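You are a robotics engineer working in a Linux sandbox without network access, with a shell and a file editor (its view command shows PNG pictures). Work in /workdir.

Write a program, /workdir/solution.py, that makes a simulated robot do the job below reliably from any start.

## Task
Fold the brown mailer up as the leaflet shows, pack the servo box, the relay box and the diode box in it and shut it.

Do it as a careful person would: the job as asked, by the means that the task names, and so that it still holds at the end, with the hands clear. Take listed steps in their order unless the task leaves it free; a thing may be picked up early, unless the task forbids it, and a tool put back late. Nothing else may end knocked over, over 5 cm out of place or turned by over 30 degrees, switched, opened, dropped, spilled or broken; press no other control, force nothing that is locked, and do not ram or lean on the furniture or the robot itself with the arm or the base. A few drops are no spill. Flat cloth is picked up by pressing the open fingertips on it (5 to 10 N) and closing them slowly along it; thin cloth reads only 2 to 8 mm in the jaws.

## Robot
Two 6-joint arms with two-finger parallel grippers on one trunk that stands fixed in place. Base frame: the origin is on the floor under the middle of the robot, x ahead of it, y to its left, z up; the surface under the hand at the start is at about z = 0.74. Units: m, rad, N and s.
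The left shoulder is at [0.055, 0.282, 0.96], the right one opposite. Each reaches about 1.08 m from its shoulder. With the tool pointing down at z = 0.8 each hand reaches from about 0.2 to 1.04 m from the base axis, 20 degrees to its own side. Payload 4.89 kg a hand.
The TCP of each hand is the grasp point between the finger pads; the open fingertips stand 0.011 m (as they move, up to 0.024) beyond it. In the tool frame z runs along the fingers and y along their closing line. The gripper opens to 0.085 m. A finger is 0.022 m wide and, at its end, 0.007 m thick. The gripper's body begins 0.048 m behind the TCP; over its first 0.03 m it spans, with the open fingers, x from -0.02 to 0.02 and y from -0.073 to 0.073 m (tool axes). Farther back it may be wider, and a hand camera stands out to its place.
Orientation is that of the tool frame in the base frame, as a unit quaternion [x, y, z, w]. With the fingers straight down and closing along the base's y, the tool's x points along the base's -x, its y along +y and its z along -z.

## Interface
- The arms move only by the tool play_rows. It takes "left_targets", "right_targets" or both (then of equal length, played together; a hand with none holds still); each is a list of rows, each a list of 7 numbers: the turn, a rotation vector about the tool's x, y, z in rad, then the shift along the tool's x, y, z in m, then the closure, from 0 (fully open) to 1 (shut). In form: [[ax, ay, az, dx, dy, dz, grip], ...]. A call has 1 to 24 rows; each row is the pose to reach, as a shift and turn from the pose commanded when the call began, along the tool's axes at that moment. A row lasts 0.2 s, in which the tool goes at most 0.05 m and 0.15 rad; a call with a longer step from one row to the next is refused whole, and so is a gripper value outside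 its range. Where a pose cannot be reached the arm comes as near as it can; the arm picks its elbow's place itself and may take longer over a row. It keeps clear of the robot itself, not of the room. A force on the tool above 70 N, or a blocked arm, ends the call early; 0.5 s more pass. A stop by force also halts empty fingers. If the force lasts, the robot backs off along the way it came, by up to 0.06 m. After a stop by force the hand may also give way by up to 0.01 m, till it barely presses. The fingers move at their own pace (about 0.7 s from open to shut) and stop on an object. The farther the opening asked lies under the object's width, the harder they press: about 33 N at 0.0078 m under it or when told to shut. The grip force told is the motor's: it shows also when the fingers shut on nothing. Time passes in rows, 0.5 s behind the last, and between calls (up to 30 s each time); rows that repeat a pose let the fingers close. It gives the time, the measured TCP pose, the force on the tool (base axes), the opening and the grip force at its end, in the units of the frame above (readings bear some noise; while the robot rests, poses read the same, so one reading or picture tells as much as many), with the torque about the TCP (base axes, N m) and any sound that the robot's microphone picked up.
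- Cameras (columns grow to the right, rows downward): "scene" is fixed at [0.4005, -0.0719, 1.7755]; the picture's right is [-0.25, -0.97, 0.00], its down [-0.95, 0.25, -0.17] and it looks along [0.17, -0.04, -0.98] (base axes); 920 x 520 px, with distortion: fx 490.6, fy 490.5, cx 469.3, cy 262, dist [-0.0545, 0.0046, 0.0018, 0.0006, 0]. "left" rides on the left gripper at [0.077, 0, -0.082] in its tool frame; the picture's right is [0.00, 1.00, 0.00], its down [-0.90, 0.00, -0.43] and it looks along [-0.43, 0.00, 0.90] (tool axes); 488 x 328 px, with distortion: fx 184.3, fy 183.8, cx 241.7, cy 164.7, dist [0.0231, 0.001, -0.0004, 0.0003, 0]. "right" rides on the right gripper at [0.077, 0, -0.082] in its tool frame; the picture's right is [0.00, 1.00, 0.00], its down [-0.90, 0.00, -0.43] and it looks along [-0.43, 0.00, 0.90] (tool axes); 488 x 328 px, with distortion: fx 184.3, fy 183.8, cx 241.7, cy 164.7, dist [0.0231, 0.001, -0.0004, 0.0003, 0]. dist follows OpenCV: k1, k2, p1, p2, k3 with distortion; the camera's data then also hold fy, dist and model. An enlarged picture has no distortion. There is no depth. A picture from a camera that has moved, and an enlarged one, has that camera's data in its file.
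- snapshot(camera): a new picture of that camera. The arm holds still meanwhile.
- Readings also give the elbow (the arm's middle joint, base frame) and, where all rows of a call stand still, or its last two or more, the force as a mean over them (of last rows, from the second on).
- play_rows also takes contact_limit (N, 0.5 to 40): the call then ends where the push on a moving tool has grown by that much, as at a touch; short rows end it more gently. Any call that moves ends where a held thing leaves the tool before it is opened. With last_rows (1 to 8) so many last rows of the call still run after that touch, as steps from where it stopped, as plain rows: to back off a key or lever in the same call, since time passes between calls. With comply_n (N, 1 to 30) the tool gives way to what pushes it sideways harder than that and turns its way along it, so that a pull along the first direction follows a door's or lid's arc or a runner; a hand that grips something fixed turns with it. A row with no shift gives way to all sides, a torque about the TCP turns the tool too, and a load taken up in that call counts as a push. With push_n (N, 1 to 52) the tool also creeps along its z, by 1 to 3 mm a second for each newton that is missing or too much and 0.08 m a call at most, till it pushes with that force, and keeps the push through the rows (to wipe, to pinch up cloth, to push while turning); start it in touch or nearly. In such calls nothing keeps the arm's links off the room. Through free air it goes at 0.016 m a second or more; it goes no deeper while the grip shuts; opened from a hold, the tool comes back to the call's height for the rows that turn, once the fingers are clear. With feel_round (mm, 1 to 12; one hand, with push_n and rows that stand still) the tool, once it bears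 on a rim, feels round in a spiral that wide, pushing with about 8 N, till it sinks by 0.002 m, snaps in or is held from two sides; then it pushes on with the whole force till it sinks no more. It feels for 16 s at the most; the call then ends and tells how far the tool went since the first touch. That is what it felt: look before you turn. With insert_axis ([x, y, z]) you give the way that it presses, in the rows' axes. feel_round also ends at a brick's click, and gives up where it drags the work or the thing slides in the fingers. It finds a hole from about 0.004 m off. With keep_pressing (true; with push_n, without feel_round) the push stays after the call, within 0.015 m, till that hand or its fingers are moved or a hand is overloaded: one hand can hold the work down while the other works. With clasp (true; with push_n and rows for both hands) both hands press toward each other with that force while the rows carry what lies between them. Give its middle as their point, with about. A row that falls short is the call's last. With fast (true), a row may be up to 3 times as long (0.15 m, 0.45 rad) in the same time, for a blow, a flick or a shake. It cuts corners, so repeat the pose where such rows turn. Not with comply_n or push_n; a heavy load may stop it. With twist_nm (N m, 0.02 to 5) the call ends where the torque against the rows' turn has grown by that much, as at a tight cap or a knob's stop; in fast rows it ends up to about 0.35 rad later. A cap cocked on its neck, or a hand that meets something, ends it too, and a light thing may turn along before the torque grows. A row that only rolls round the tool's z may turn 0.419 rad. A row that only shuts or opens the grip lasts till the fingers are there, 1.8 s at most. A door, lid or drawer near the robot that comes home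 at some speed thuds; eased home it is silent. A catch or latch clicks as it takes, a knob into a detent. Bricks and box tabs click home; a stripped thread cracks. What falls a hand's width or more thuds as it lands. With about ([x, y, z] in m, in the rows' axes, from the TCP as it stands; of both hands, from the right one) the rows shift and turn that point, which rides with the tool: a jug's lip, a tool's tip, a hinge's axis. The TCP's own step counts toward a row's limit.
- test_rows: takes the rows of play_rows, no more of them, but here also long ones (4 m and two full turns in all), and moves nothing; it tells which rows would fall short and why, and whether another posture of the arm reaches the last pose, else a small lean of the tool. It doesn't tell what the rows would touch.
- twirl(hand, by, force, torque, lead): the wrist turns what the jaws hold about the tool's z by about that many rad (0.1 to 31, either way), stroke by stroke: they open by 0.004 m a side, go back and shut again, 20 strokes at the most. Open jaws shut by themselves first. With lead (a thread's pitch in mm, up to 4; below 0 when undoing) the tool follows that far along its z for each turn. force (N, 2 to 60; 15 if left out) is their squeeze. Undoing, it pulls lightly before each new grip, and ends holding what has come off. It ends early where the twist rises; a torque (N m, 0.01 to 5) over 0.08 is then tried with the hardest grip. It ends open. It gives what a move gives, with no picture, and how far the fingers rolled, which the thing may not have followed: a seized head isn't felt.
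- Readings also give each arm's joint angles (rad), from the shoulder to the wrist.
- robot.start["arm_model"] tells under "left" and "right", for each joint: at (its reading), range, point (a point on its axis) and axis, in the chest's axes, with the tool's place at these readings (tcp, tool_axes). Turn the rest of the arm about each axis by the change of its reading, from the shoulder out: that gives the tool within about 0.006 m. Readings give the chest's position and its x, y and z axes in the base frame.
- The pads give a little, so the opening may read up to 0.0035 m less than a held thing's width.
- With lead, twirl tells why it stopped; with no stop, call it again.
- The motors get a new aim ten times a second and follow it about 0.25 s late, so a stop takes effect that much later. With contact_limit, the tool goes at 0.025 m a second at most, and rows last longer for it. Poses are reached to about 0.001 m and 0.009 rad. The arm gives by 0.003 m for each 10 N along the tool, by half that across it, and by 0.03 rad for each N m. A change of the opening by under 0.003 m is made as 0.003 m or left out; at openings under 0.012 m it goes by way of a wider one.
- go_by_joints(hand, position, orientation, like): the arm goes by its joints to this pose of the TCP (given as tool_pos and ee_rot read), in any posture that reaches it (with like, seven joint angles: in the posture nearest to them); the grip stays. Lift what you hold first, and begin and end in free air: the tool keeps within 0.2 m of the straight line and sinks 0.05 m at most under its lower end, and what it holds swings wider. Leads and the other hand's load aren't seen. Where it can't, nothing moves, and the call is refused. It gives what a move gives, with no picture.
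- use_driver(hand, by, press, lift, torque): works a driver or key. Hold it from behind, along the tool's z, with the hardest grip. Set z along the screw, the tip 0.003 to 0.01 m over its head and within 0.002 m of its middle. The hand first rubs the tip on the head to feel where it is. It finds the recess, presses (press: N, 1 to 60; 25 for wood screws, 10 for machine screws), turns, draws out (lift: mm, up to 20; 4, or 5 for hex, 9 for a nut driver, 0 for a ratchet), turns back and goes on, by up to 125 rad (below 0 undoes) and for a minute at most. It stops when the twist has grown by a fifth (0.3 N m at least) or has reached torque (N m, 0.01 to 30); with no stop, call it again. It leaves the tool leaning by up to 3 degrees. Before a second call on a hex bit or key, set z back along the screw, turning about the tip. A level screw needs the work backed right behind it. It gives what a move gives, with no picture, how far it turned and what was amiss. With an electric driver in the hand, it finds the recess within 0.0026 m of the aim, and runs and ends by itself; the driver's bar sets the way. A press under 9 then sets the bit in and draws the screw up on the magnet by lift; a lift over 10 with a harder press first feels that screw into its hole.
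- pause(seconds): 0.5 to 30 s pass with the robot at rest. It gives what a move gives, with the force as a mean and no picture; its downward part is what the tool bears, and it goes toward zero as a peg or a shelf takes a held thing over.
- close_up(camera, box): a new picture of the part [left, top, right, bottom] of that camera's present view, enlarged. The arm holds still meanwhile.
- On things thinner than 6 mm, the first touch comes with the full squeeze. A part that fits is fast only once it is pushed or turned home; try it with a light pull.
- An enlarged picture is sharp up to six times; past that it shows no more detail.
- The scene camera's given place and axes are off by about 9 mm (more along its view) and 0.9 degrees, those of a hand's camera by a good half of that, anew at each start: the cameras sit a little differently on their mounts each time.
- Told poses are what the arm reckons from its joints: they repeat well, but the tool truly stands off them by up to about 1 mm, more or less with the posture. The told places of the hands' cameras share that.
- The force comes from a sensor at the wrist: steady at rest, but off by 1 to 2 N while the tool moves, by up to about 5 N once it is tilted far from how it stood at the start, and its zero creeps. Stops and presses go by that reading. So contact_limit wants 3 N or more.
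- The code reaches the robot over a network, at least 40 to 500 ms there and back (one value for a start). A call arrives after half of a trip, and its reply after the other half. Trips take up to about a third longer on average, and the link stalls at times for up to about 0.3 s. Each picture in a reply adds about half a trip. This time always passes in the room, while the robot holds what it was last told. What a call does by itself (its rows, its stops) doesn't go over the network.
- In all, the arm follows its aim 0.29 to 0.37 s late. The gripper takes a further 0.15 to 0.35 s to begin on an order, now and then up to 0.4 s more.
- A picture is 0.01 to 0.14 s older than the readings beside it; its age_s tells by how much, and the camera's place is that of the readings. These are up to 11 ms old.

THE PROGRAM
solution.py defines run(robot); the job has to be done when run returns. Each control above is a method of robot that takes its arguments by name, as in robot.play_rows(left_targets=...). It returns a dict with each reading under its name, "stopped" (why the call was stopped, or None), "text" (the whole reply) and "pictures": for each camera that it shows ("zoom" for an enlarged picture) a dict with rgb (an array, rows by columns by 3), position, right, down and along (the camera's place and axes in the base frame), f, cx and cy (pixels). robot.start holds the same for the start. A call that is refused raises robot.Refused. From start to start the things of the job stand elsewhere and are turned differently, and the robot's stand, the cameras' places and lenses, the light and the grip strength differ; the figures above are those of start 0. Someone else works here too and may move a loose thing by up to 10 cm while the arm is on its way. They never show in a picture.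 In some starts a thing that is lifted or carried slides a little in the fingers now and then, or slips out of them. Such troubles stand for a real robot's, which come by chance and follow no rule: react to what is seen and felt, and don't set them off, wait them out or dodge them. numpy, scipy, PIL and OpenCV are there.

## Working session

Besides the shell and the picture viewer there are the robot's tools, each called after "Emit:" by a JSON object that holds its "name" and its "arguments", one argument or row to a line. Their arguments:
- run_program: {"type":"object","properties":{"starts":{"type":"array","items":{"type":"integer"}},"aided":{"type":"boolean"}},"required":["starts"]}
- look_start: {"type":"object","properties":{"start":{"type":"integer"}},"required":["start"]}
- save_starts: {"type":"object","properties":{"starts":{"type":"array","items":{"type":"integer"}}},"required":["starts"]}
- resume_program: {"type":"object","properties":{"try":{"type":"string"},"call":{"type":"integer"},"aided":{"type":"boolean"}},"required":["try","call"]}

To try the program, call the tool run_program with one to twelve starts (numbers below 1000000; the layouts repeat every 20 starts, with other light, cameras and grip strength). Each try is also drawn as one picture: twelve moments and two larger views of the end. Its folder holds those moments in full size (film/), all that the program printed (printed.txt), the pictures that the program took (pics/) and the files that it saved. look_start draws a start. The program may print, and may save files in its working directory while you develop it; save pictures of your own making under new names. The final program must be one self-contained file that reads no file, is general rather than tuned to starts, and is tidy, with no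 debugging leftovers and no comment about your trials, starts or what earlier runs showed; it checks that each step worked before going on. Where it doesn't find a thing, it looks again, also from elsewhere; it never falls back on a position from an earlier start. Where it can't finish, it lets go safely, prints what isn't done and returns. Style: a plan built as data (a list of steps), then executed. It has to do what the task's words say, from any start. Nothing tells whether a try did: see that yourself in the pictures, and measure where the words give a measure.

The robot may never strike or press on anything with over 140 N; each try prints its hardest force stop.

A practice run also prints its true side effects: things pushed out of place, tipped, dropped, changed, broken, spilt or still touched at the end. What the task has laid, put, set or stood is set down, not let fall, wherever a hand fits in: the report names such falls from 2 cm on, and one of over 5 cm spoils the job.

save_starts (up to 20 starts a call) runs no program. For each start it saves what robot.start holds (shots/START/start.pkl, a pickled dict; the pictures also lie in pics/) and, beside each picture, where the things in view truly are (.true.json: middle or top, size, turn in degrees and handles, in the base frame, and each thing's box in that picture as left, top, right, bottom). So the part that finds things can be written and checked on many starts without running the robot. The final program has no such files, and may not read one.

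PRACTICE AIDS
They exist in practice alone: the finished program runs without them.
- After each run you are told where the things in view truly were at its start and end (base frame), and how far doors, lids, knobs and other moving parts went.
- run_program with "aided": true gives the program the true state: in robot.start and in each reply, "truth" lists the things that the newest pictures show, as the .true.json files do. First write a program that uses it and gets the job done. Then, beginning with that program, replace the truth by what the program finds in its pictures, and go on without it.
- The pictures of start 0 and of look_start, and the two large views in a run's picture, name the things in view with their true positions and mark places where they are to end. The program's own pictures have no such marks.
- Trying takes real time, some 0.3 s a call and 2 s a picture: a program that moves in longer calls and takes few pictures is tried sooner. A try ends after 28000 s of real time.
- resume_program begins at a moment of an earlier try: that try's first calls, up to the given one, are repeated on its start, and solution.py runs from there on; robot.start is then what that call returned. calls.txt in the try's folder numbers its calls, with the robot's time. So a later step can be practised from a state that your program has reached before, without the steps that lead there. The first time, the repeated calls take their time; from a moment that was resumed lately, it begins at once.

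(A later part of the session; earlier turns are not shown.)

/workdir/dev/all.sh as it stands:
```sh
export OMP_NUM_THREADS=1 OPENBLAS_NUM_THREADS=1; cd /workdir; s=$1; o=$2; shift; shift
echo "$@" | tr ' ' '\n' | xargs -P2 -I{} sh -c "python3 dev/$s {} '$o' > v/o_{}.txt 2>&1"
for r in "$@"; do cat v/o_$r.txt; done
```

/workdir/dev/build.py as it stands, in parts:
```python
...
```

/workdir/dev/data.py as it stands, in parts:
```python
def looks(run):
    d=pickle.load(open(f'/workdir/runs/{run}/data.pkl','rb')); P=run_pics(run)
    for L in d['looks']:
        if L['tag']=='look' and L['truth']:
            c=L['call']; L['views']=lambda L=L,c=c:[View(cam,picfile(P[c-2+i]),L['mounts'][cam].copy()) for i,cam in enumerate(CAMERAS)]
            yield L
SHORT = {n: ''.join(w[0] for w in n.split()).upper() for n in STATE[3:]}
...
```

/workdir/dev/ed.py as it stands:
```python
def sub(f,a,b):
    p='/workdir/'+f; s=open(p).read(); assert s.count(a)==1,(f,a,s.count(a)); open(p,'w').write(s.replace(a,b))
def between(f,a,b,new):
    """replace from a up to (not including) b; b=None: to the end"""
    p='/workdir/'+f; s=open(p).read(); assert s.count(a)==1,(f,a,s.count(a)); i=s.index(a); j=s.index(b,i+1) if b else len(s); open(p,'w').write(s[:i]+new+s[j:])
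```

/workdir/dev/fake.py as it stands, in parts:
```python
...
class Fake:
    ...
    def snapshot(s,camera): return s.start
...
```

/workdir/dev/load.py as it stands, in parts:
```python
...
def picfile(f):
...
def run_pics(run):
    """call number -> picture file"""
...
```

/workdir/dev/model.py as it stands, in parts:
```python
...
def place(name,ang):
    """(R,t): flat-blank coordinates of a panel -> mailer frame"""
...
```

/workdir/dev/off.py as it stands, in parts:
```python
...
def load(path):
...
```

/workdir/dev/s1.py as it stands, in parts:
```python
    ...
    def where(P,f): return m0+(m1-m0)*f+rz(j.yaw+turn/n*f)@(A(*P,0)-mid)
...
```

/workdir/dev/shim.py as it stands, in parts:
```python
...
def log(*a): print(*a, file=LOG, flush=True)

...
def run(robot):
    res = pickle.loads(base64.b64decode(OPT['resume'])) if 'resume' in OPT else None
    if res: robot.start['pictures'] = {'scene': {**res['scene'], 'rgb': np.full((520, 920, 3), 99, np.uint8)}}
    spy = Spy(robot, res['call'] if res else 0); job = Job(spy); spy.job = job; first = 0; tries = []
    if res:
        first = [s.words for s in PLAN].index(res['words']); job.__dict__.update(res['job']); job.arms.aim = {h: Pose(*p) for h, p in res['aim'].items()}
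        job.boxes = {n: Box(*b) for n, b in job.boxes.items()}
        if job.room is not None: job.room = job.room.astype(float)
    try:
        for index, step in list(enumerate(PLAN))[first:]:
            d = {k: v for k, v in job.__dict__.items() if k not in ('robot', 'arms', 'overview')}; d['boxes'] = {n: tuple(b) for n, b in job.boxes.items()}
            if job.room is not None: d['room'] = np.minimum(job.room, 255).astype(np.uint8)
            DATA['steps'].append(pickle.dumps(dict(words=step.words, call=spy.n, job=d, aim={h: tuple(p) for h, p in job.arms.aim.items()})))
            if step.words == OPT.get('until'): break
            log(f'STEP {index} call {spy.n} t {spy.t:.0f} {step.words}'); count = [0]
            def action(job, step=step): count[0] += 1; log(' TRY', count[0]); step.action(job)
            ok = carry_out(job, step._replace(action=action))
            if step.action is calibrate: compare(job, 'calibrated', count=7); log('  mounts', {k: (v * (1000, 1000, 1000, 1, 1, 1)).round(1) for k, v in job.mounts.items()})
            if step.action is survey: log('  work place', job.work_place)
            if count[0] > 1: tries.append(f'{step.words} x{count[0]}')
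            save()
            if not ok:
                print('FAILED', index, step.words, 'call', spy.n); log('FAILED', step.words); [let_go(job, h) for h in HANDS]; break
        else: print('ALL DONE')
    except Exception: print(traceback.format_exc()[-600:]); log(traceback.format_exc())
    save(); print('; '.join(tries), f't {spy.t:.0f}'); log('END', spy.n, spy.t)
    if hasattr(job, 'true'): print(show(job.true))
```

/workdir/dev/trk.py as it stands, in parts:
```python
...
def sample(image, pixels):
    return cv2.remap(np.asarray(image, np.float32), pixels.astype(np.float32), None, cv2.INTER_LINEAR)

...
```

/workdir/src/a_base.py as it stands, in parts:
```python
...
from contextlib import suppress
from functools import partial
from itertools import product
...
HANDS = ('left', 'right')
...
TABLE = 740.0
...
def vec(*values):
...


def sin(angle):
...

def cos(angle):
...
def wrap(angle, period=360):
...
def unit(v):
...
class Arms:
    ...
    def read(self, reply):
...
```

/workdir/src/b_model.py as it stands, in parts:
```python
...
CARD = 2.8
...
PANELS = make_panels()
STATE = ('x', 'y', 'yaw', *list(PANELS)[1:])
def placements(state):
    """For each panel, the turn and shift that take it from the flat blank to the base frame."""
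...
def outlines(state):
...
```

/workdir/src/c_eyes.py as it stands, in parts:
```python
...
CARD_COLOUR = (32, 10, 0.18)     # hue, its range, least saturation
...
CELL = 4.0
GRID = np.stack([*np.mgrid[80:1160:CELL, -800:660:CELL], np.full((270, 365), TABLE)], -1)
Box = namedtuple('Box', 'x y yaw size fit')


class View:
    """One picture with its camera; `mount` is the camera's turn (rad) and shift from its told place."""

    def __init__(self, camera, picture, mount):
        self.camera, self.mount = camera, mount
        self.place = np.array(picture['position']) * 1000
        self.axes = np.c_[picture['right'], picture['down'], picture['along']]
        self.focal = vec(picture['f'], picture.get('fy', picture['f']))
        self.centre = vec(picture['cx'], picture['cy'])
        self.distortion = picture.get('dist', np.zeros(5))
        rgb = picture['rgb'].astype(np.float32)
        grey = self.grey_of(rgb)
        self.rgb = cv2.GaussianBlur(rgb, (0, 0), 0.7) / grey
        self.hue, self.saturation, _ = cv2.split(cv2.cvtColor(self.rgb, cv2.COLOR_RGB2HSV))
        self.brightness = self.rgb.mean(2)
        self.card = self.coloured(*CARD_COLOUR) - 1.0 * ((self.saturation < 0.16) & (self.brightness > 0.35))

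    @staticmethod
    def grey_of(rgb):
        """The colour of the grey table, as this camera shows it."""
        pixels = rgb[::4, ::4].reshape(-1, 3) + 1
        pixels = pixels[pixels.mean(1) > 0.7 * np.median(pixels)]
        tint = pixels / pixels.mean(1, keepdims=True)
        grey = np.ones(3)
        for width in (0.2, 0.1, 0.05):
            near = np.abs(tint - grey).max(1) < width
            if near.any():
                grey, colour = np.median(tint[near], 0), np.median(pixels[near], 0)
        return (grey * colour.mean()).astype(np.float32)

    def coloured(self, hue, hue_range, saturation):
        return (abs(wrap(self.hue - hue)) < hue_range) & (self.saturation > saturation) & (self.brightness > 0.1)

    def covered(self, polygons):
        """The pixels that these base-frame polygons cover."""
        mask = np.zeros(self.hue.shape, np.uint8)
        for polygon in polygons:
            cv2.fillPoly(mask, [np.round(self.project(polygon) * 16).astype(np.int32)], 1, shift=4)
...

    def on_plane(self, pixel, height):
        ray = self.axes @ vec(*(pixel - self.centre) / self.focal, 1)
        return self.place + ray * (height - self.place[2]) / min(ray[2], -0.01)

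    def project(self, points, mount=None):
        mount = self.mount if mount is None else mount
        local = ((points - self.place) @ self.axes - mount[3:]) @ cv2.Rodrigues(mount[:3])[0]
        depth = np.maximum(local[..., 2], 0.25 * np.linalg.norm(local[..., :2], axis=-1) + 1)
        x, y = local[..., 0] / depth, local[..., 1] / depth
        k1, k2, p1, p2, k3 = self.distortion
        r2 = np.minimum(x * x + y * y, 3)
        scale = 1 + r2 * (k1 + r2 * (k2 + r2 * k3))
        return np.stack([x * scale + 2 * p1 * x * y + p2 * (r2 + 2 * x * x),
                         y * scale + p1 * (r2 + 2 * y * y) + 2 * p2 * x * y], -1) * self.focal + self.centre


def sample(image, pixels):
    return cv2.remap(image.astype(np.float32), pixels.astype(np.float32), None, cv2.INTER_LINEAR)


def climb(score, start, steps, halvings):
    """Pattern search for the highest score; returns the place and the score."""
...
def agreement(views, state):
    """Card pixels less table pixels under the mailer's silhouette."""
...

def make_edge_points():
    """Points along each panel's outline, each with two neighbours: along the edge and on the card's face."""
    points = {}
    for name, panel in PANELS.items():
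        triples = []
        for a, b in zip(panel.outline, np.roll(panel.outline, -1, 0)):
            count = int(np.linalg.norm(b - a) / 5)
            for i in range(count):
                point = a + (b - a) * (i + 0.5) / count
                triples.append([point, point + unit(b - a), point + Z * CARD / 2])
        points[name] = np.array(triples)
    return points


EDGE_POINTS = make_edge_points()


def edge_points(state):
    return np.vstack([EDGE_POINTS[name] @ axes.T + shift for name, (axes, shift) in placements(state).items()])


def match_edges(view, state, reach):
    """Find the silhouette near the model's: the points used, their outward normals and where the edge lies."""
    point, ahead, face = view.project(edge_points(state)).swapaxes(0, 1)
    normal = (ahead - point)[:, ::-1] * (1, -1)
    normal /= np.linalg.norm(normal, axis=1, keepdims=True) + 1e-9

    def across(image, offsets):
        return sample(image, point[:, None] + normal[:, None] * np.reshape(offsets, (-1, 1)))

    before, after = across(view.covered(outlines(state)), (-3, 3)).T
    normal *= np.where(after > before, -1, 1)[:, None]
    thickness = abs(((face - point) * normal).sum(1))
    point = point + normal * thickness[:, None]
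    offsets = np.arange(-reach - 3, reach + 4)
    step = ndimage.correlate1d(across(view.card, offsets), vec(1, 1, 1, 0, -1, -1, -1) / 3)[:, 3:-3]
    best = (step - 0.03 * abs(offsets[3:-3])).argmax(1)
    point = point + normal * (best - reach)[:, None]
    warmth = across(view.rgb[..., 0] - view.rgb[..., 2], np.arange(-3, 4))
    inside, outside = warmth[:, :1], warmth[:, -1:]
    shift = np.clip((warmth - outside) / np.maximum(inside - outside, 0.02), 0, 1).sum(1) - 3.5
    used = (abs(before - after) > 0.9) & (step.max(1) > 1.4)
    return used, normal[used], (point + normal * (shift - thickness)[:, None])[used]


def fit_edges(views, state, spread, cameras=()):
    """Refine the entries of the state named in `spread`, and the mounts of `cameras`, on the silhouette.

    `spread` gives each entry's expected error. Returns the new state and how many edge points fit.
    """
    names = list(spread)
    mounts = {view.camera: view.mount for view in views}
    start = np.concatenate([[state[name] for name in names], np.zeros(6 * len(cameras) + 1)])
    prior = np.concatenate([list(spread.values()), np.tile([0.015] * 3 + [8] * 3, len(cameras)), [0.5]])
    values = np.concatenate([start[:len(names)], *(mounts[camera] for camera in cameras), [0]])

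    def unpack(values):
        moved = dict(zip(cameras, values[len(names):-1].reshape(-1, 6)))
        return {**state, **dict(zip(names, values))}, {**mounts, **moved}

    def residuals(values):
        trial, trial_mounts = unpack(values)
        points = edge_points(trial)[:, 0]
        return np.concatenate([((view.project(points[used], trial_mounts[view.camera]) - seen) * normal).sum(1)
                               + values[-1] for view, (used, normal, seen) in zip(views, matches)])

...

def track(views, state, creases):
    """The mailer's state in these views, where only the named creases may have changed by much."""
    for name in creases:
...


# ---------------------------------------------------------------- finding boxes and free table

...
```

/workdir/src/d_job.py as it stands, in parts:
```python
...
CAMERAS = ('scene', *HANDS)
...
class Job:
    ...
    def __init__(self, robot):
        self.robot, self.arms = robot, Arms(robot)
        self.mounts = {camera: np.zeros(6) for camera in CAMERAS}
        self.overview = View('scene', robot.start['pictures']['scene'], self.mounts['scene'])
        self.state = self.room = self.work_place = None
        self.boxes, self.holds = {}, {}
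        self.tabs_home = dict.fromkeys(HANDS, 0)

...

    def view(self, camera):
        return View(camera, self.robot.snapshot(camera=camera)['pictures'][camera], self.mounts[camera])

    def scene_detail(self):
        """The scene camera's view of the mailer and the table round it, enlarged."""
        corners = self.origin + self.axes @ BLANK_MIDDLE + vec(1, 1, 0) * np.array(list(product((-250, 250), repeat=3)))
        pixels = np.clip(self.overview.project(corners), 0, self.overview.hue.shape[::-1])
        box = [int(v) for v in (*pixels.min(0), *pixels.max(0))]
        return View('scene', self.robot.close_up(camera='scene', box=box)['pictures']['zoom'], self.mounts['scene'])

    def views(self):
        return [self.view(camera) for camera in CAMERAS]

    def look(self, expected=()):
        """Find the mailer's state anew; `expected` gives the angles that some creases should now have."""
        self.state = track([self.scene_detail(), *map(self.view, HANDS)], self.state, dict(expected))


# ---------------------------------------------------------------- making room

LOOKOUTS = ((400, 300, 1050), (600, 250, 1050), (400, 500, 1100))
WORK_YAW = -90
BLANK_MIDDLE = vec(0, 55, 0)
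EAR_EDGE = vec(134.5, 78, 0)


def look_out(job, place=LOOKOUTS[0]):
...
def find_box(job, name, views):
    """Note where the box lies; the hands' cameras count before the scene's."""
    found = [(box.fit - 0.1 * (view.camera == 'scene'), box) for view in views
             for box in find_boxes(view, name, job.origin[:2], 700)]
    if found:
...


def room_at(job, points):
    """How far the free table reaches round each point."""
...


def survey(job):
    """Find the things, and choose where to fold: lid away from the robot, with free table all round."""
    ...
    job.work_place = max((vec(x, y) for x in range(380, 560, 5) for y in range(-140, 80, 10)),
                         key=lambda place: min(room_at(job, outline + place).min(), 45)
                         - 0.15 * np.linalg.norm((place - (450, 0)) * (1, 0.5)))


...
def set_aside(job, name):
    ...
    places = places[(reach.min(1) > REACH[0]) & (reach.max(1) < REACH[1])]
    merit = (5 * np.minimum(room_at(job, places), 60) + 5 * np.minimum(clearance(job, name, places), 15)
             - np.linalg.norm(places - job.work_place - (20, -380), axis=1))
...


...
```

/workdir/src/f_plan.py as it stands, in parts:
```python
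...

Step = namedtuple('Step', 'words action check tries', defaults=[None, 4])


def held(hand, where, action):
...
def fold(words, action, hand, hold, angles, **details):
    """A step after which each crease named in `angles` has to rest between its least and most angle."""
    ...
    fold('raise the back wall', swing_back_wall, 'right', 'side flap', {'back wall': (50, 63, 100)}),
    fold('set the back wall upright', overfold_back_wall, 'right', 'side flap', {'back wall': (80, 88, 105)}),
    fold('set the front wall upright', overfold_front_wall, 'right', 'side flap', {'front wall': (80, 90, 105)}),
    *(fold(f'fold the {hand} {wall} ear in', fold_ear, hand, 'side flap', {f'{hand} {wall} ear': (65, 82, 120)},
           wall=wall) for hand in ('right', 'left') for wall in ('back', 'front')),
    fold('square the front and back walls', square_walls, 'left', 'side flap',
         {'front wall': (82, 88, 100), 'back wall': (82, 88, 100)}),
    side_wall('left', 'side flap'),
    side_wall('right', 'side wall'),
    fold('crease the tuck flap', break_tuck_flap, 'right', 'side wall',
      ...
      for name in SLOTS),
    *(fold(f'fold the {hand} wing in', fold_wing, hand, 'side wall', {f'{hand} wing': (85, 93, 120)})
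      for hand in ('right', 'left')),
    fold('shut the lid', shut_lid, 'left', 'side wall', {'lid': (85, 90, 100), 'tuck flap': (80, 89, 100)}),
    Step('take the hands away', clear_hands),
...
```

```bash
cd /workdir; python3 - <<'EOF'
exec(open('dev/ed.py').read())
between('src/c_eyes.py',"Box = namedtuple(","    def coloured(",'''Box = namedtuple('Box', 'x y yaw size fit')
Camera = namedtuple('Camera', 'name cast mount')     # mount: its turn (rad) and shift from its told place


def colour_cast(rgb):
    """The tint of the grey table in a picture that shows much of it."""
    pixels = rgb[::4, ::4].reshape(-1, 3) + 1.0
    pixels = pixels[pixels.mean(1) > 0.7 * np.median(pixels)]
    tints, cast = pixels / pixels.mean(1, keepdims=True), np.ones(3)
    for width in (0.2, 0.1, 0.05):
        near = np.abs(tints - cast).max(1) < width
        if near.any():
            cast = np.median(tints[near], 0)
    return cast


class View:
    """One picture with its camera. `card` is 1 where it shows card, -1 where it shows table, else 0."""

    def __init__(self, camera, picture):
        self.camera = camera
        self.place = np.array(picture['position']) * 1000
        self.axes = np.c_[picture['right'], picture['down'], picture['along']]
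        self.focal = vec(picture['f'], picture.get('fy', picture['f']))
        self.centre = vec(picture['cx'], picture['cy'])
        self.distortion = picture.get('dist', np.zeros(5))
        rgb = np.minimum(picture['rgb'] / camera.cast, 255 / camera.cast.max()) + 1
        grey = rgb.mean(2)
        self.rgb = cv2.GaussianBlur(np.float32(rgb / np.median(grey[grey > 0.7 * np.median(grey)])), (0, 0), 0.7)
        self.hue, self.saturation, _ = cv2.split(cv2.cvtColor(self.rgb, cv2.COLOR_RGB2HSV))
        self.brightness = self.rgb.mean(2)
        self.card = np.float32(self.coloured(*CARD_COLOUR)) - ((self.saturation < 0.16) & (self.brightness > 0.35))

    @cached_property
    def edges(self):
        """For each pixel: the gradient's products xx, 2xy and yy, measured by their usual size, and if card is near."""
        dy, dx = np.gradient(np.log(self.brightness + 0.1))
        products = cv2.GaussianBlur(np.dstack([dx * dx, 2 * dx * dy, dy * dy]), (0, 0), 1)
        card = self.card > 0
        grain = 3 * np.median(products[card][:, ::2].sum(1)) + 2.5e-5 if card.any() else 1
        return np.dstack([products / grain, cv2.dilate(np.float32(card), np.ones((5, 5)))]).astype(np.float32)

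''')
between('src/c_eyes.py',"    def on_plane(","        local = ((points",'''    def on_plane(self, pixels, height):
        rays = np.insert((pixels - self.centre) / self.focal, 2, 1, axis=-1) @ self.axes.T
        return self.place + rays * (height - self.place[2]) / np.minimum(rays[..., 2:], -0.01)

    def project(self, points, mount=None):
        mount = self.camera.mount if mount is None else mount
''')
sub('src/c_eyes.py',"cv2.remap(image.astype(np.float32), pixels","cv2.remap(np.asarray(image, np.float32), pixels")
sub('src/a_base.py',"from functools import partial","from functools import cached_property, partial")
between('src/c_eyes.py',"def make_edge_points():","def match_edges(","")
sub('src/c_eyes.py','''def match_edges(view, state, reach):
    """Find the silhouette near the model's: the points used, their outward normals and where the edge lies."""
    point, ahead, face = view.project(edge_points(state)).swapaxes(0, 1)
    normal = (ahead - point)[:, ::-1] * (1, -1)
    normal /= np.linalg.norm(normal, axis=1, keepdims=True) + 1e-9
''','''def normals(along):
    return along[:, ::-1] * (1, -1) / (np.linalg.norm(along, axis=1, keepdims=True) + 1e-9)


def match_edges(view, state, reach):
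    """Find the silhouette near the model's: the points used, their outward normals and where the edge lies."""
    point, ahead, face = view.project(edge_points(state)).swapaxes(0, 1)
    normal = normals(ahead - point)
''')
sub('src/c_eyes.py',"mounts = {view.camera: view.mount for view in views}","mounts = {view.camera.name: view.camera.mount for view in views}")
sub('src/c_eyes.py','''        return np.concatenate([((view.project(points[used], trial_mounts[view.camera]) - seen) * normal).sum(1)
                               + values[-1] for view, (used, normal, seen) in zip(views, matches)])''','''        return np.concatenate([((view.project(points[used], trial_mounts[view.camera.name]) - seen) * normal).sum(1)
                               for view, (used, normal, seen) in zip(views, matches)]) + values[-1]''')
between('src/c_eyes.py',"def track(views","# ---------------------------------------------------------------- finding boxes",'''def edge_support(view, state):
    """How well lines in the picture follow those cut edges and folded creases that its camera can see."""
    points = edge_points(state)
    point, ahead = view.project(points[:, :2]).swapaxes(0, 1)
    normal = normals(ahead - point)
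    xx, xy, yy, near_card = sample(view.edges, point + normal * np.reshape((-4, 0, 4), (3, 1, 1))).transpose(2, 0, 1)
    nx, ny = normal.T
    before, on, after = np.log1p(np.maximum(xx * nx * nx + xy * nx * ny + yy * ny * ny, 0))
    folded = np.minimum(np.abs([state[name] for name in STATE]) / 90, 0.5)[EDGE_CREASES]
    weight = np.where(EDGE_CREASES < 0, 1, folded) * np.minimum(np.linalg.norm(ahead - point, axis=1), 1.5)
    seen = near_card[1] * in_sight(view.place, state, points[:, 0])
    return np.clip(on - (before + after) / 2, -0.3, 1.5) @ (weight * seen) / 1.5


def track(views, state, expected):
    """The mailer's state in these views; it may have been moved, and the creases in `expected` folded."""
    def score(trial):
        surprise = sum(min(abs(trial[name] - angle), abs(trial[name] - state[name]) + 10)
                       for name, angle in expected.items())
        return sum(edge_support(view, trial) for view in views) + 0.04 * agreement(views, trial) - 0.25 * surprise

    def refined(trial, steps, halvings):
        def changed(values):
            return {**trial, **dict(zip(steps, values))}
        return changed(climb(lambda values: score(changed(values)), [trial[name] for name in steps],
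                             list(steps.values()), halvings)[0])

    def settled(trial):
        trial = refined(trial, {'x': 8, 'y': 8, 'yaw': 4}, 2)
        for name in filter(expected.__contains__, PANELS):
            trial = max([trial] + [{**trial, name: angle} for angle in range(-45, 125, 4)], key=score)
        return refined(trial, {**dict.fromkeys(expected, 3), 'x': 1, 'y': 1, 'yaw': 0.6}, 1)

    hoped, shifts = {**state, **expected}, range(-100, 101, 25)
    moved = max(({**hoped, 'x': state['x'] + x, 'y': state['y'] + y, 'yaw': state['yaw'] + yaw}
                 for x, y, yaw in product(shifts, shifts, range(-30, 31, 15))), key=partial(agreement, views[:1]))
    starts = [hoped] + [start for start in (state, moved) if start != hoped]
    best = max(map(settled, starts), key=score)
    return fit_edges(views, best, {**dict.fromkeys(STATE, 1), 'x': 3, 'y': 3})[0]


''')
open('src/b_model.py','a').write('''

def make_edge_points():
    """Points along each panel's outline, each with two neighbours: along the edge and on the card's face."""
    points = {}
    for name, panel in PANELS.items():
        triples = []
        for a, b in zip(panel.outline, np.roll(panel.outline, -1, 0)):
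            count = int(np.linalg.norm(b - a) / 5)
            for i in range(count):
                point = a + (b - a) * (i + 0.5) / count
                triples.append([point, point + unit(b - a), point + Z * CARD / 2])
        points[name] = np.array(triples)
    return points


def crease_at(name, point):
    """The place in STATE of the crease on which this point of a panel's outline lies, or -1 on a cut edge."""
    for other, panel in list(PANELS.items())[1:]:
        if name in (other, panel.parent) and np.linalg.norm(np.cross(point - panel.hinge, panel.axis)) < 0.5:
            return STATE.index(other)
    return -1


def make_blank_map():
    """The flat blank in cells of 1 mm, each with the number of its panel; the floor's middle is at (300, 300)."""
    cells = np.full((600, 600), -1, np.int32)
    for number, panel in enumerate(PANELS.values()):
        cv2.fillPoly(cells, [np.round(panel.outline[:, 1::-1] + 300).astype(np.int32)], number)
    return cells


EDGE_POINTS = make_edge_points()
EDGE_CREASES = np.array([crease_at(name, point) for name in PANELS for point in EDGE_POINTS[name][:, 0]])
BLANK_MAP = make_blank_map()


def edge_points(state):
    return np.vstack([EDGE_POINTS[name] @ axes.T + shift for name, (axes, shift) in placements(state).items()])


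def in_sight(eye, state, points):
    """For each point, whether no panel stands between it and the eye."""
    axes, shifts = map(np.array, zip(*placements(state).values()))
    eye, points = ((p - shifts[:, None]) @ axes - Z * CARD / 2 for p in (eye, points))
    behind = points[..., 2] * np.sign(eye[..., 2]) < -CARD
    crossing = points + (eye - points) * points[..., 2:] / (points[..., 2:] - eye[..., 2:] + 1e-9)
    x, y, _ = np.clip(crossing + 300.5, 0, 599).astype(int).T
    return ~(behind.T & (BLANK_MAP[x, y] == np.arange(len(PANELS)))).any(1)
''')
sub('src/d_job.py','''        self.mounts = {camera: np.zeros(6) for camera in CAMERAS}
        self.overview = View('scene', robot.start['pictures']['scene'], self.mounts['scene'])
''','''        pictures = robot.start['pictures']
        self.cameras = {name: Camera(name, colour_cast(pictures[name]['rgb']), np.zeros(6)) for name in CAMERAS}
        self.overview = View(self.cameras['scene'], pictures['scene'])
''')
between('src/d_job.py',"    def view(self, camera):","\n\n# ---------------------------------------------------------------- making room",'''    def view(self, camera):
        return View(self.cameras[camera], self.robot.snapshot(camera=camera)['pictures'][camera])

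    def scene_detail(self):
        """The scene camera's view of the mailer and the table round it, enlarged."""
        pixels = self.overview.project(np.vstack(outlines(self.state)))
        corners = np.clip([pixels.min(0) - 50, pixels.max(0) + 50], 0, self.overview.card.shape[::-1])
        reply = self.robot.close_up(camera='scene', box=[int(v) for v in corners.flat])
        return View(self.cameras['scene'], reply['pictures']['zoom'])

    def views(self):
        return [self.view(camera) for camera in CAMERAS]

    def room_at(self, points):
        """How far the free table reaches round each point."""
        cells = (np.asarray(points)[..., :2] - GRID[0, 0, :2]) / CELL
        return ndimage.map_coordinates(self.room, np.moveaxis(cells, -1, 0), order=1)

    def look(self, expected=()):
        """Find the mailer's state anew; `expected` gives the angles that some creases should now have."""
        views = [self.scene_detail(), *map(self.view, HANDS)]
        for view in views:     # the wooden floor has the card's colour
            pixels = np.indices(view.card.shape)[::-1].transpose(1, 2, 0)
            view.card[(view.card > 0) & (self.room_at(view.on_plane(pixels, TABLE)) == 0)] = 0.01
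        self.state = track(views, self.state, dict(expected))
''')
between('src/d_job.py',"def room_at(job, points):","def survey(job):","")
sub('src/d_job.py',"room_at(job, outline + place)","job.room_at(outline + place)")
sub('src/d_job.py',"room_at(job, places)","job.room_at(places)")
sub('src/d_job.py',"(view.camera == 'scene')","(view.camera.name == 'scene')")
EOF
grep -n "mounts\|\.mount" src/*.py dev/shim.py dev/data.py
```

```text
src/c_eyes.py:67:        mount = self.camera.mount if mount is None else mount
src/c_eyes.py:163:    """Refine the entries of the state named in `spread`, and the mounts of `cameras`, on the silhouette.
src/c_eyes.py:168:    mounts = {view.camera.name: view.camera.mount for view in views}
src/c_eyes.py:171:    values = np.concatenate([start[:len(names)], *(mounts[camera] for camera in cameras), [0]])
src/c_eyes.py:175:        return {**state, **dict(zip(names, values))}, {**mounts, **moved}
src/c_eyes.py:178:        trial, trial_mounts = unpack(values)
src/c_eyes.py:180:        return np.concatenate([((view.project(points[used], trial_mounts[view.camera.name]) - seen) * normal).sum(1)
src/c_eyes.py:194:            mounts[camera][:] = unpack(values)[1][camera]
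src/d_job.py:206:    """Learn how the cameras sit on their mounts, from several views of the flat blank."""
dev/shim.py:70:    rec = dict(tag=tag, call=spy.n, count=count, before=before, creases=creases, seen=dict(job.state), mounts={k: v.copy() for k, v in job.mounts.items()}, truth=got, boxes={n: spy.truth.get(n) for n in BOX_COLOURS})
dev/shim.py:92:    DATA['looks'].append(dict(tag='box', call=job.robot.n, name=name, hand=hand, truth=t, box=tuple(b), found=bool(r), mounts={k: v.copy() for k, v in job.mounts.items()}))
dev/shim.py:113:            if step.action is calibrate: compare(job, 'calibrated', count=7); log('  mounts', {k: (v * (1000, 1000, 1000, 1, 1, 1)).round(1) for k, v in job.mounts.items()})
dev/data.py:5:            c=L['call']; L['views']=lambda L=L,c=c:[View(cam,picfile(P[c-2+i]),L['mounts'][cam].copy()) for i,cam in enumerate(CAMERAS)]
```

```bash
cd /workdir; python3 - <<'EOF'
exec(open('dev/ed.py').read())
sub('src/c_eyes.py',"        card = self.card > 0\n","        card = self.coloured(*CARD_COLOUR)\n")
sub('src/d_job.py',"            view.card[(view.card > 0) & (self.room_at(view.on_plane(pixels, TABLE)) == 0)] = 0.01\n","            view.card = np.minimum(view.card, self.room_at(view.on_plane(pixels, TABLE)) > 0)\n")
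between('src/f_plan.py',"    fold('set the back wall upright'","    fold('square the front","""    fold('set the back wall upright', overfold_back_wall, 'right', 'side flap',
         {'back wall': (80, 89, 105), 'left back ear': LOOSE_EAR, 'right back ear': LOOSE_EAR}),
    fold('set the front wall upright', overfold_front_wall, 'right', 'side flap',
         {'front wall': (80, 89, 105), 'left front ear': LOOSE_EAR, 'right front ear': LOOSE_EAR}),
    *(fold(f'fold the {hand} {wall} ear in', fold_ear, hand, 'side flap',
           {f'{hand} {wall} ear': (65, 86, 125), f'{wall} wall': (0, 81, 125)}, wall=wall)
      for hand in ('right', 'left') for wall in ('back', 'front')),
""")
sub('src/f_plan.py',"defaults=[None, 4])\n","defaults=[None, 4])\nLOOSE_EAR = -90, -27, 180\n")
sub('src/f_plan.py',"{f'{hand} wing': (85, 93, 120)}","{f'{hand} wing': (81, 92, 125)}")
sub('src/f_plan.py',"'tuck flap': (80, 89, 100)}","'tuck flap': (70, 89, 125)}")
s=open('dev/shim.py').read()
s=s.replace("{k: v.copy() for k, v in job.mounts.items()}","{k: c.mount.copy() for k, c in job.cameras.items()}").replace("{k: (v * (1000, 1000, 1000, 1, 1, 1)).round(1) for k, v in job.mounts.items()}","{k: (c.mount * (1000, 1000, 1000, 1, 1, 1)).round(1) for k, c in job.cameras.items()}")
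s=s.replace("d['boxes'] = {n: tuple(b) for n, b in job.boxes.items()}","d['boxes'] = {n: tuple(b) for n, b in job.boxes.items()}; d['cameras'] = {n: tuple(b) for n, b in job.cameras.items()}")
s=s.replace("        job.boxes = {n: Box(*b) for n, b in job.boxes.items()}\n","        job.boxes = {n: Box(*b) for n, b in job.boxes.items()}; job.cameras = {n: Camera(*b) for n, b in job.cameras.items()}; job.overview.camera = job.cameras['scene']\n")
s=s.replace("robot.start['pictures'] = {'scene': {**res['scene'], 'rgb': np.full((520, 920, 3), 99, np.uint8)}}","robot.start['pictures'] = {c: {**res['scene'], 'rgb': np.full((520, 920, 3), 99, np.uint8)} for c in CAMERAS}")
open('dev/shim.py','w').write(s)
between('dev/data.py',"def looks(run):","SHORT = ",'''def casts(run): return {c:colour_cast(np.array(Image.open(f'/workdir/runs/{run}/pics/000_{c}.png').convert('RGB'))) for c in CAMERAS}
class Replay(Job):
    def __init__(s,run,d):
        s.P=run_pics(run); s.cast=casts(run); s.room=pickle.loads(d['steps'][-1])['job']['room'].astype(float)
    def at_look(s,L): s.L=L; s.cameras={c:Camera(c,s.cast[c],L['mounts'][c].copy()) for c in CAMERAS}; return s
    def view(s,c): return View(s.cameras[c],picfile(s.P[s.L['call']-2+CAMERAS.index(c)]))
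    def scene_detail(s): return s.view('scene')
def looks(run):
    d=pickle.load(open(f'/workdir/runs/{run}/data.pkl','rb')); R=Replay(run,d)
    for L in d['looks']:
        if L['tag']=='look':
            L['job']=lambda L=L:R.at_look(L); L['views']=lambda L=L:R.at_look(L).views()
            yield L
''')
EOF
cat > dev/t2.py <<'EOF'
exec(open('/workdir/dev/load.py').read()); exec(open('/workdir/dev/data.py').read())
run=sys.argv[1]; P_=dict(off=0,fail=0,move=0); P_.update(eval(f'dict({sys.argv[2]})')); cur=None; out=[]; errs=[]; plain=not any(P_.values())
ref=None if plain else pickle.load(open(f'/workdir/v/trk_{run}.pkl','rb')); Ls=list(looks(run)); rng=np.random.default_rng(0); T0=time.time()
def expect(L):
    ex=dict(L['creases'])
    if 14 in ex.values(): ex={}
    if len(ex)==1:
        (n,a),=ex.items()
        if n.endswith('wall') and a>80: ex.update({f'{h} {n.split()[0]} ear':-27 for h in HANDS})
        if n.endswith('ear'): ex={n:86,n.split()[1]+' wall':81}
    return ex
for i,L in enumerate(Ls):
    if not L['truth']: out.append(cur); continue
    st,known,tilt=L['truth']; cur=cur or dict(L['before']); ex=expect(L)
    if ref and i: cur=dict(ref[i-1])
    if P_['off']: ex={n:a+P_['off'] for n,a in ex.items()}
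    if P_['fail']: cur=dict(ref[i]); ex=expect(Ls[i+1]) if i+1<len(Ls) else {}; st=ref[i]; known=STATE
    if P_['move']:
        a=rng.uniform(0,360); cur['x']+=95*cos(a); cur['y']+=95*sin(a); cur['yaw']+=rng.uniform(-25,25)
    if not ex and (P_['off'] or P_['fail']): continue
    job=L['job'](); job.state=cur; job.look(ex); cur=job.state; out.append(cur); e={n:cur[n]-st[n] for n in STATE}; errs.append((e['x'],e['y'],wrap(e['yaw'])))
    t=' '.join(f"{SHORT[n]}{'' if n in known else '?'}={cur[n]:.0f}({st[n]:.0f})" for n in ex if abs(e[n])>(4 if n in known else 7) and not (n not in known and 'back ear' in n and abs(st[n])<3))
    if t or np.hypot(e['x'],e['y'])>2.2: print(i,'+'.join(SHORT[k] for k in ex),f"{e['x']:.1f},{e['y']:.1f},{wrap(e['yaw']):.1f}",t,flush=True)
errs=np.array(errs); print(run,'mean',errs.mean(0),'std',errs.std(0),'max',abs(errs).max(0),f'{(time.time()-T0)/len(errs):.1f}s')
if plain: pickle.dump(out,open(f'/workdir/v/trk_{run}.pkl','wb'))
EOF
time sh dev/all.sh t2.py off=0 041_start4 041_start12 041_start0 041_start17 | grep -v '?=-\?[0-9](90)'
```

```text
6 BW+LBE+RBE -0.3,0.0,0.4 LBE=-37(-32)
18 LOW+LWT+LIW -0.9,0.5,0.3 LWT=89(80) LIW?=88(100)
22 ROW+RWT+RIW -0.1,0.5,0.3 RWT=75(80)
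041_start4 mean [-0.42  0.44  0.26] std [0.3  0.38 0.1 ] max [0.96 1.04 0.48] 2.3s
6 BW+LBE+RBE -0.6,-0.7,-0.2 LBE=-6(-20)
15 LOW+LWT+LIW -0.9,-1.0,0.1 LIW?=55(100)
18 ROW+RWT+RIW -0.4,-1.0,0.0 RWT=89(80)
26 LID+TF -1.6,-1.1,-0.3 TF=85(89)
041_start12 mean [-0.77 -0.9  -0.02] std [0.45 0.25 0.15] max [1.58 1.33 0.48] 2.0s
6 BW+LBE+RBE -1.6,-0.5,0.1 LBE=-13(-31)
16 LOW+LWT+LIW -1.3,-0.3,0.1 LWT=88(82)
20 ROW+RWT+RIW -1.0,-0.3,-0.0 RWT=90(81)
24 RLW -1.0,-0.7,0.0 RLW=90(95)
041_start0 mean [-1.32 -0.57  0.15] std [0.29 0.36 0.1 ] max [1.86 1.32 0.31] 2.2s
16 LOW+LWT+LIW 0.6,0.1,-0.2 LWT=94(81)
27 LID+TF 0.3,0.0,-0.2 TF=101(88)
041_start17 mean [ 0.3   0.08 -0.08] std [0.33 0.2  0.11] max [1.11 0.55 0.32] 2.1s
real	2m12.827s
user	4m8.234s
sys	0m1.237s
```

```bash
cd /workdir; echo FAIL; sh dev/all.sh t2.py fail=1 041_start12 041_start17; echo MOVE; sh dev/all.sh t2.py move=1 041_start12 041_start17
```

```text
FAIL
10 LBE+BW -0.0,-0.1,-0.0 LBE=-19(-7)
041_start12 mean [-0.   -0.   -0.01] std [0.06 0.05 0.03] max [0.14 0.11 0.09] 2.8s
6 FW+LFE+RFE 0.2,0.1,0.0 LFE=4(0)
19 LID+TF 0.1,-0.1,0.0 TF=5(-0)
041_start17 mean [0.   0.01 0.  ] std [0.06 0.07 0.02] max [0.16 0.18 0.05] 3.2s
MOVE
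6 BW+LBE+RBE -0.6,-0.6,-0.2 LBE=-9(-20)
15 LOW+LWT+LIW -0.8,-1.0,0.1 LIW?=59(100)
26 LID+TF -1.5,-1.1,-0.3 TF=85(89)
041_start12 mean [-0.77 -0.9  -0.02] std [0.45 0.26 0.15] max [1.53 1.32 0.47] 3.7s
15 LOW+LWT+LIW 0.8,0.5,-0.3 LOW?=-0(90) LWT?=2(80)
16 LOW+LWT+LIW 0.7,0.3,-0.2 LWT=89(81)
19 ROW+RWT+RIW 0.4,-0.3,-0.1 RWT=89(80)
27 LID+TF 0.3,-0.0,-0.2 TF=77(88)
041_start17 mean [ 0.3   0.09 -0.08] std [0.34 0.22 0.11] max [1.12 0.53 0.32] 3.8s
```

```bash
cd /workdir; python3 dev/build.py x=1
```

```text
(no output)
```

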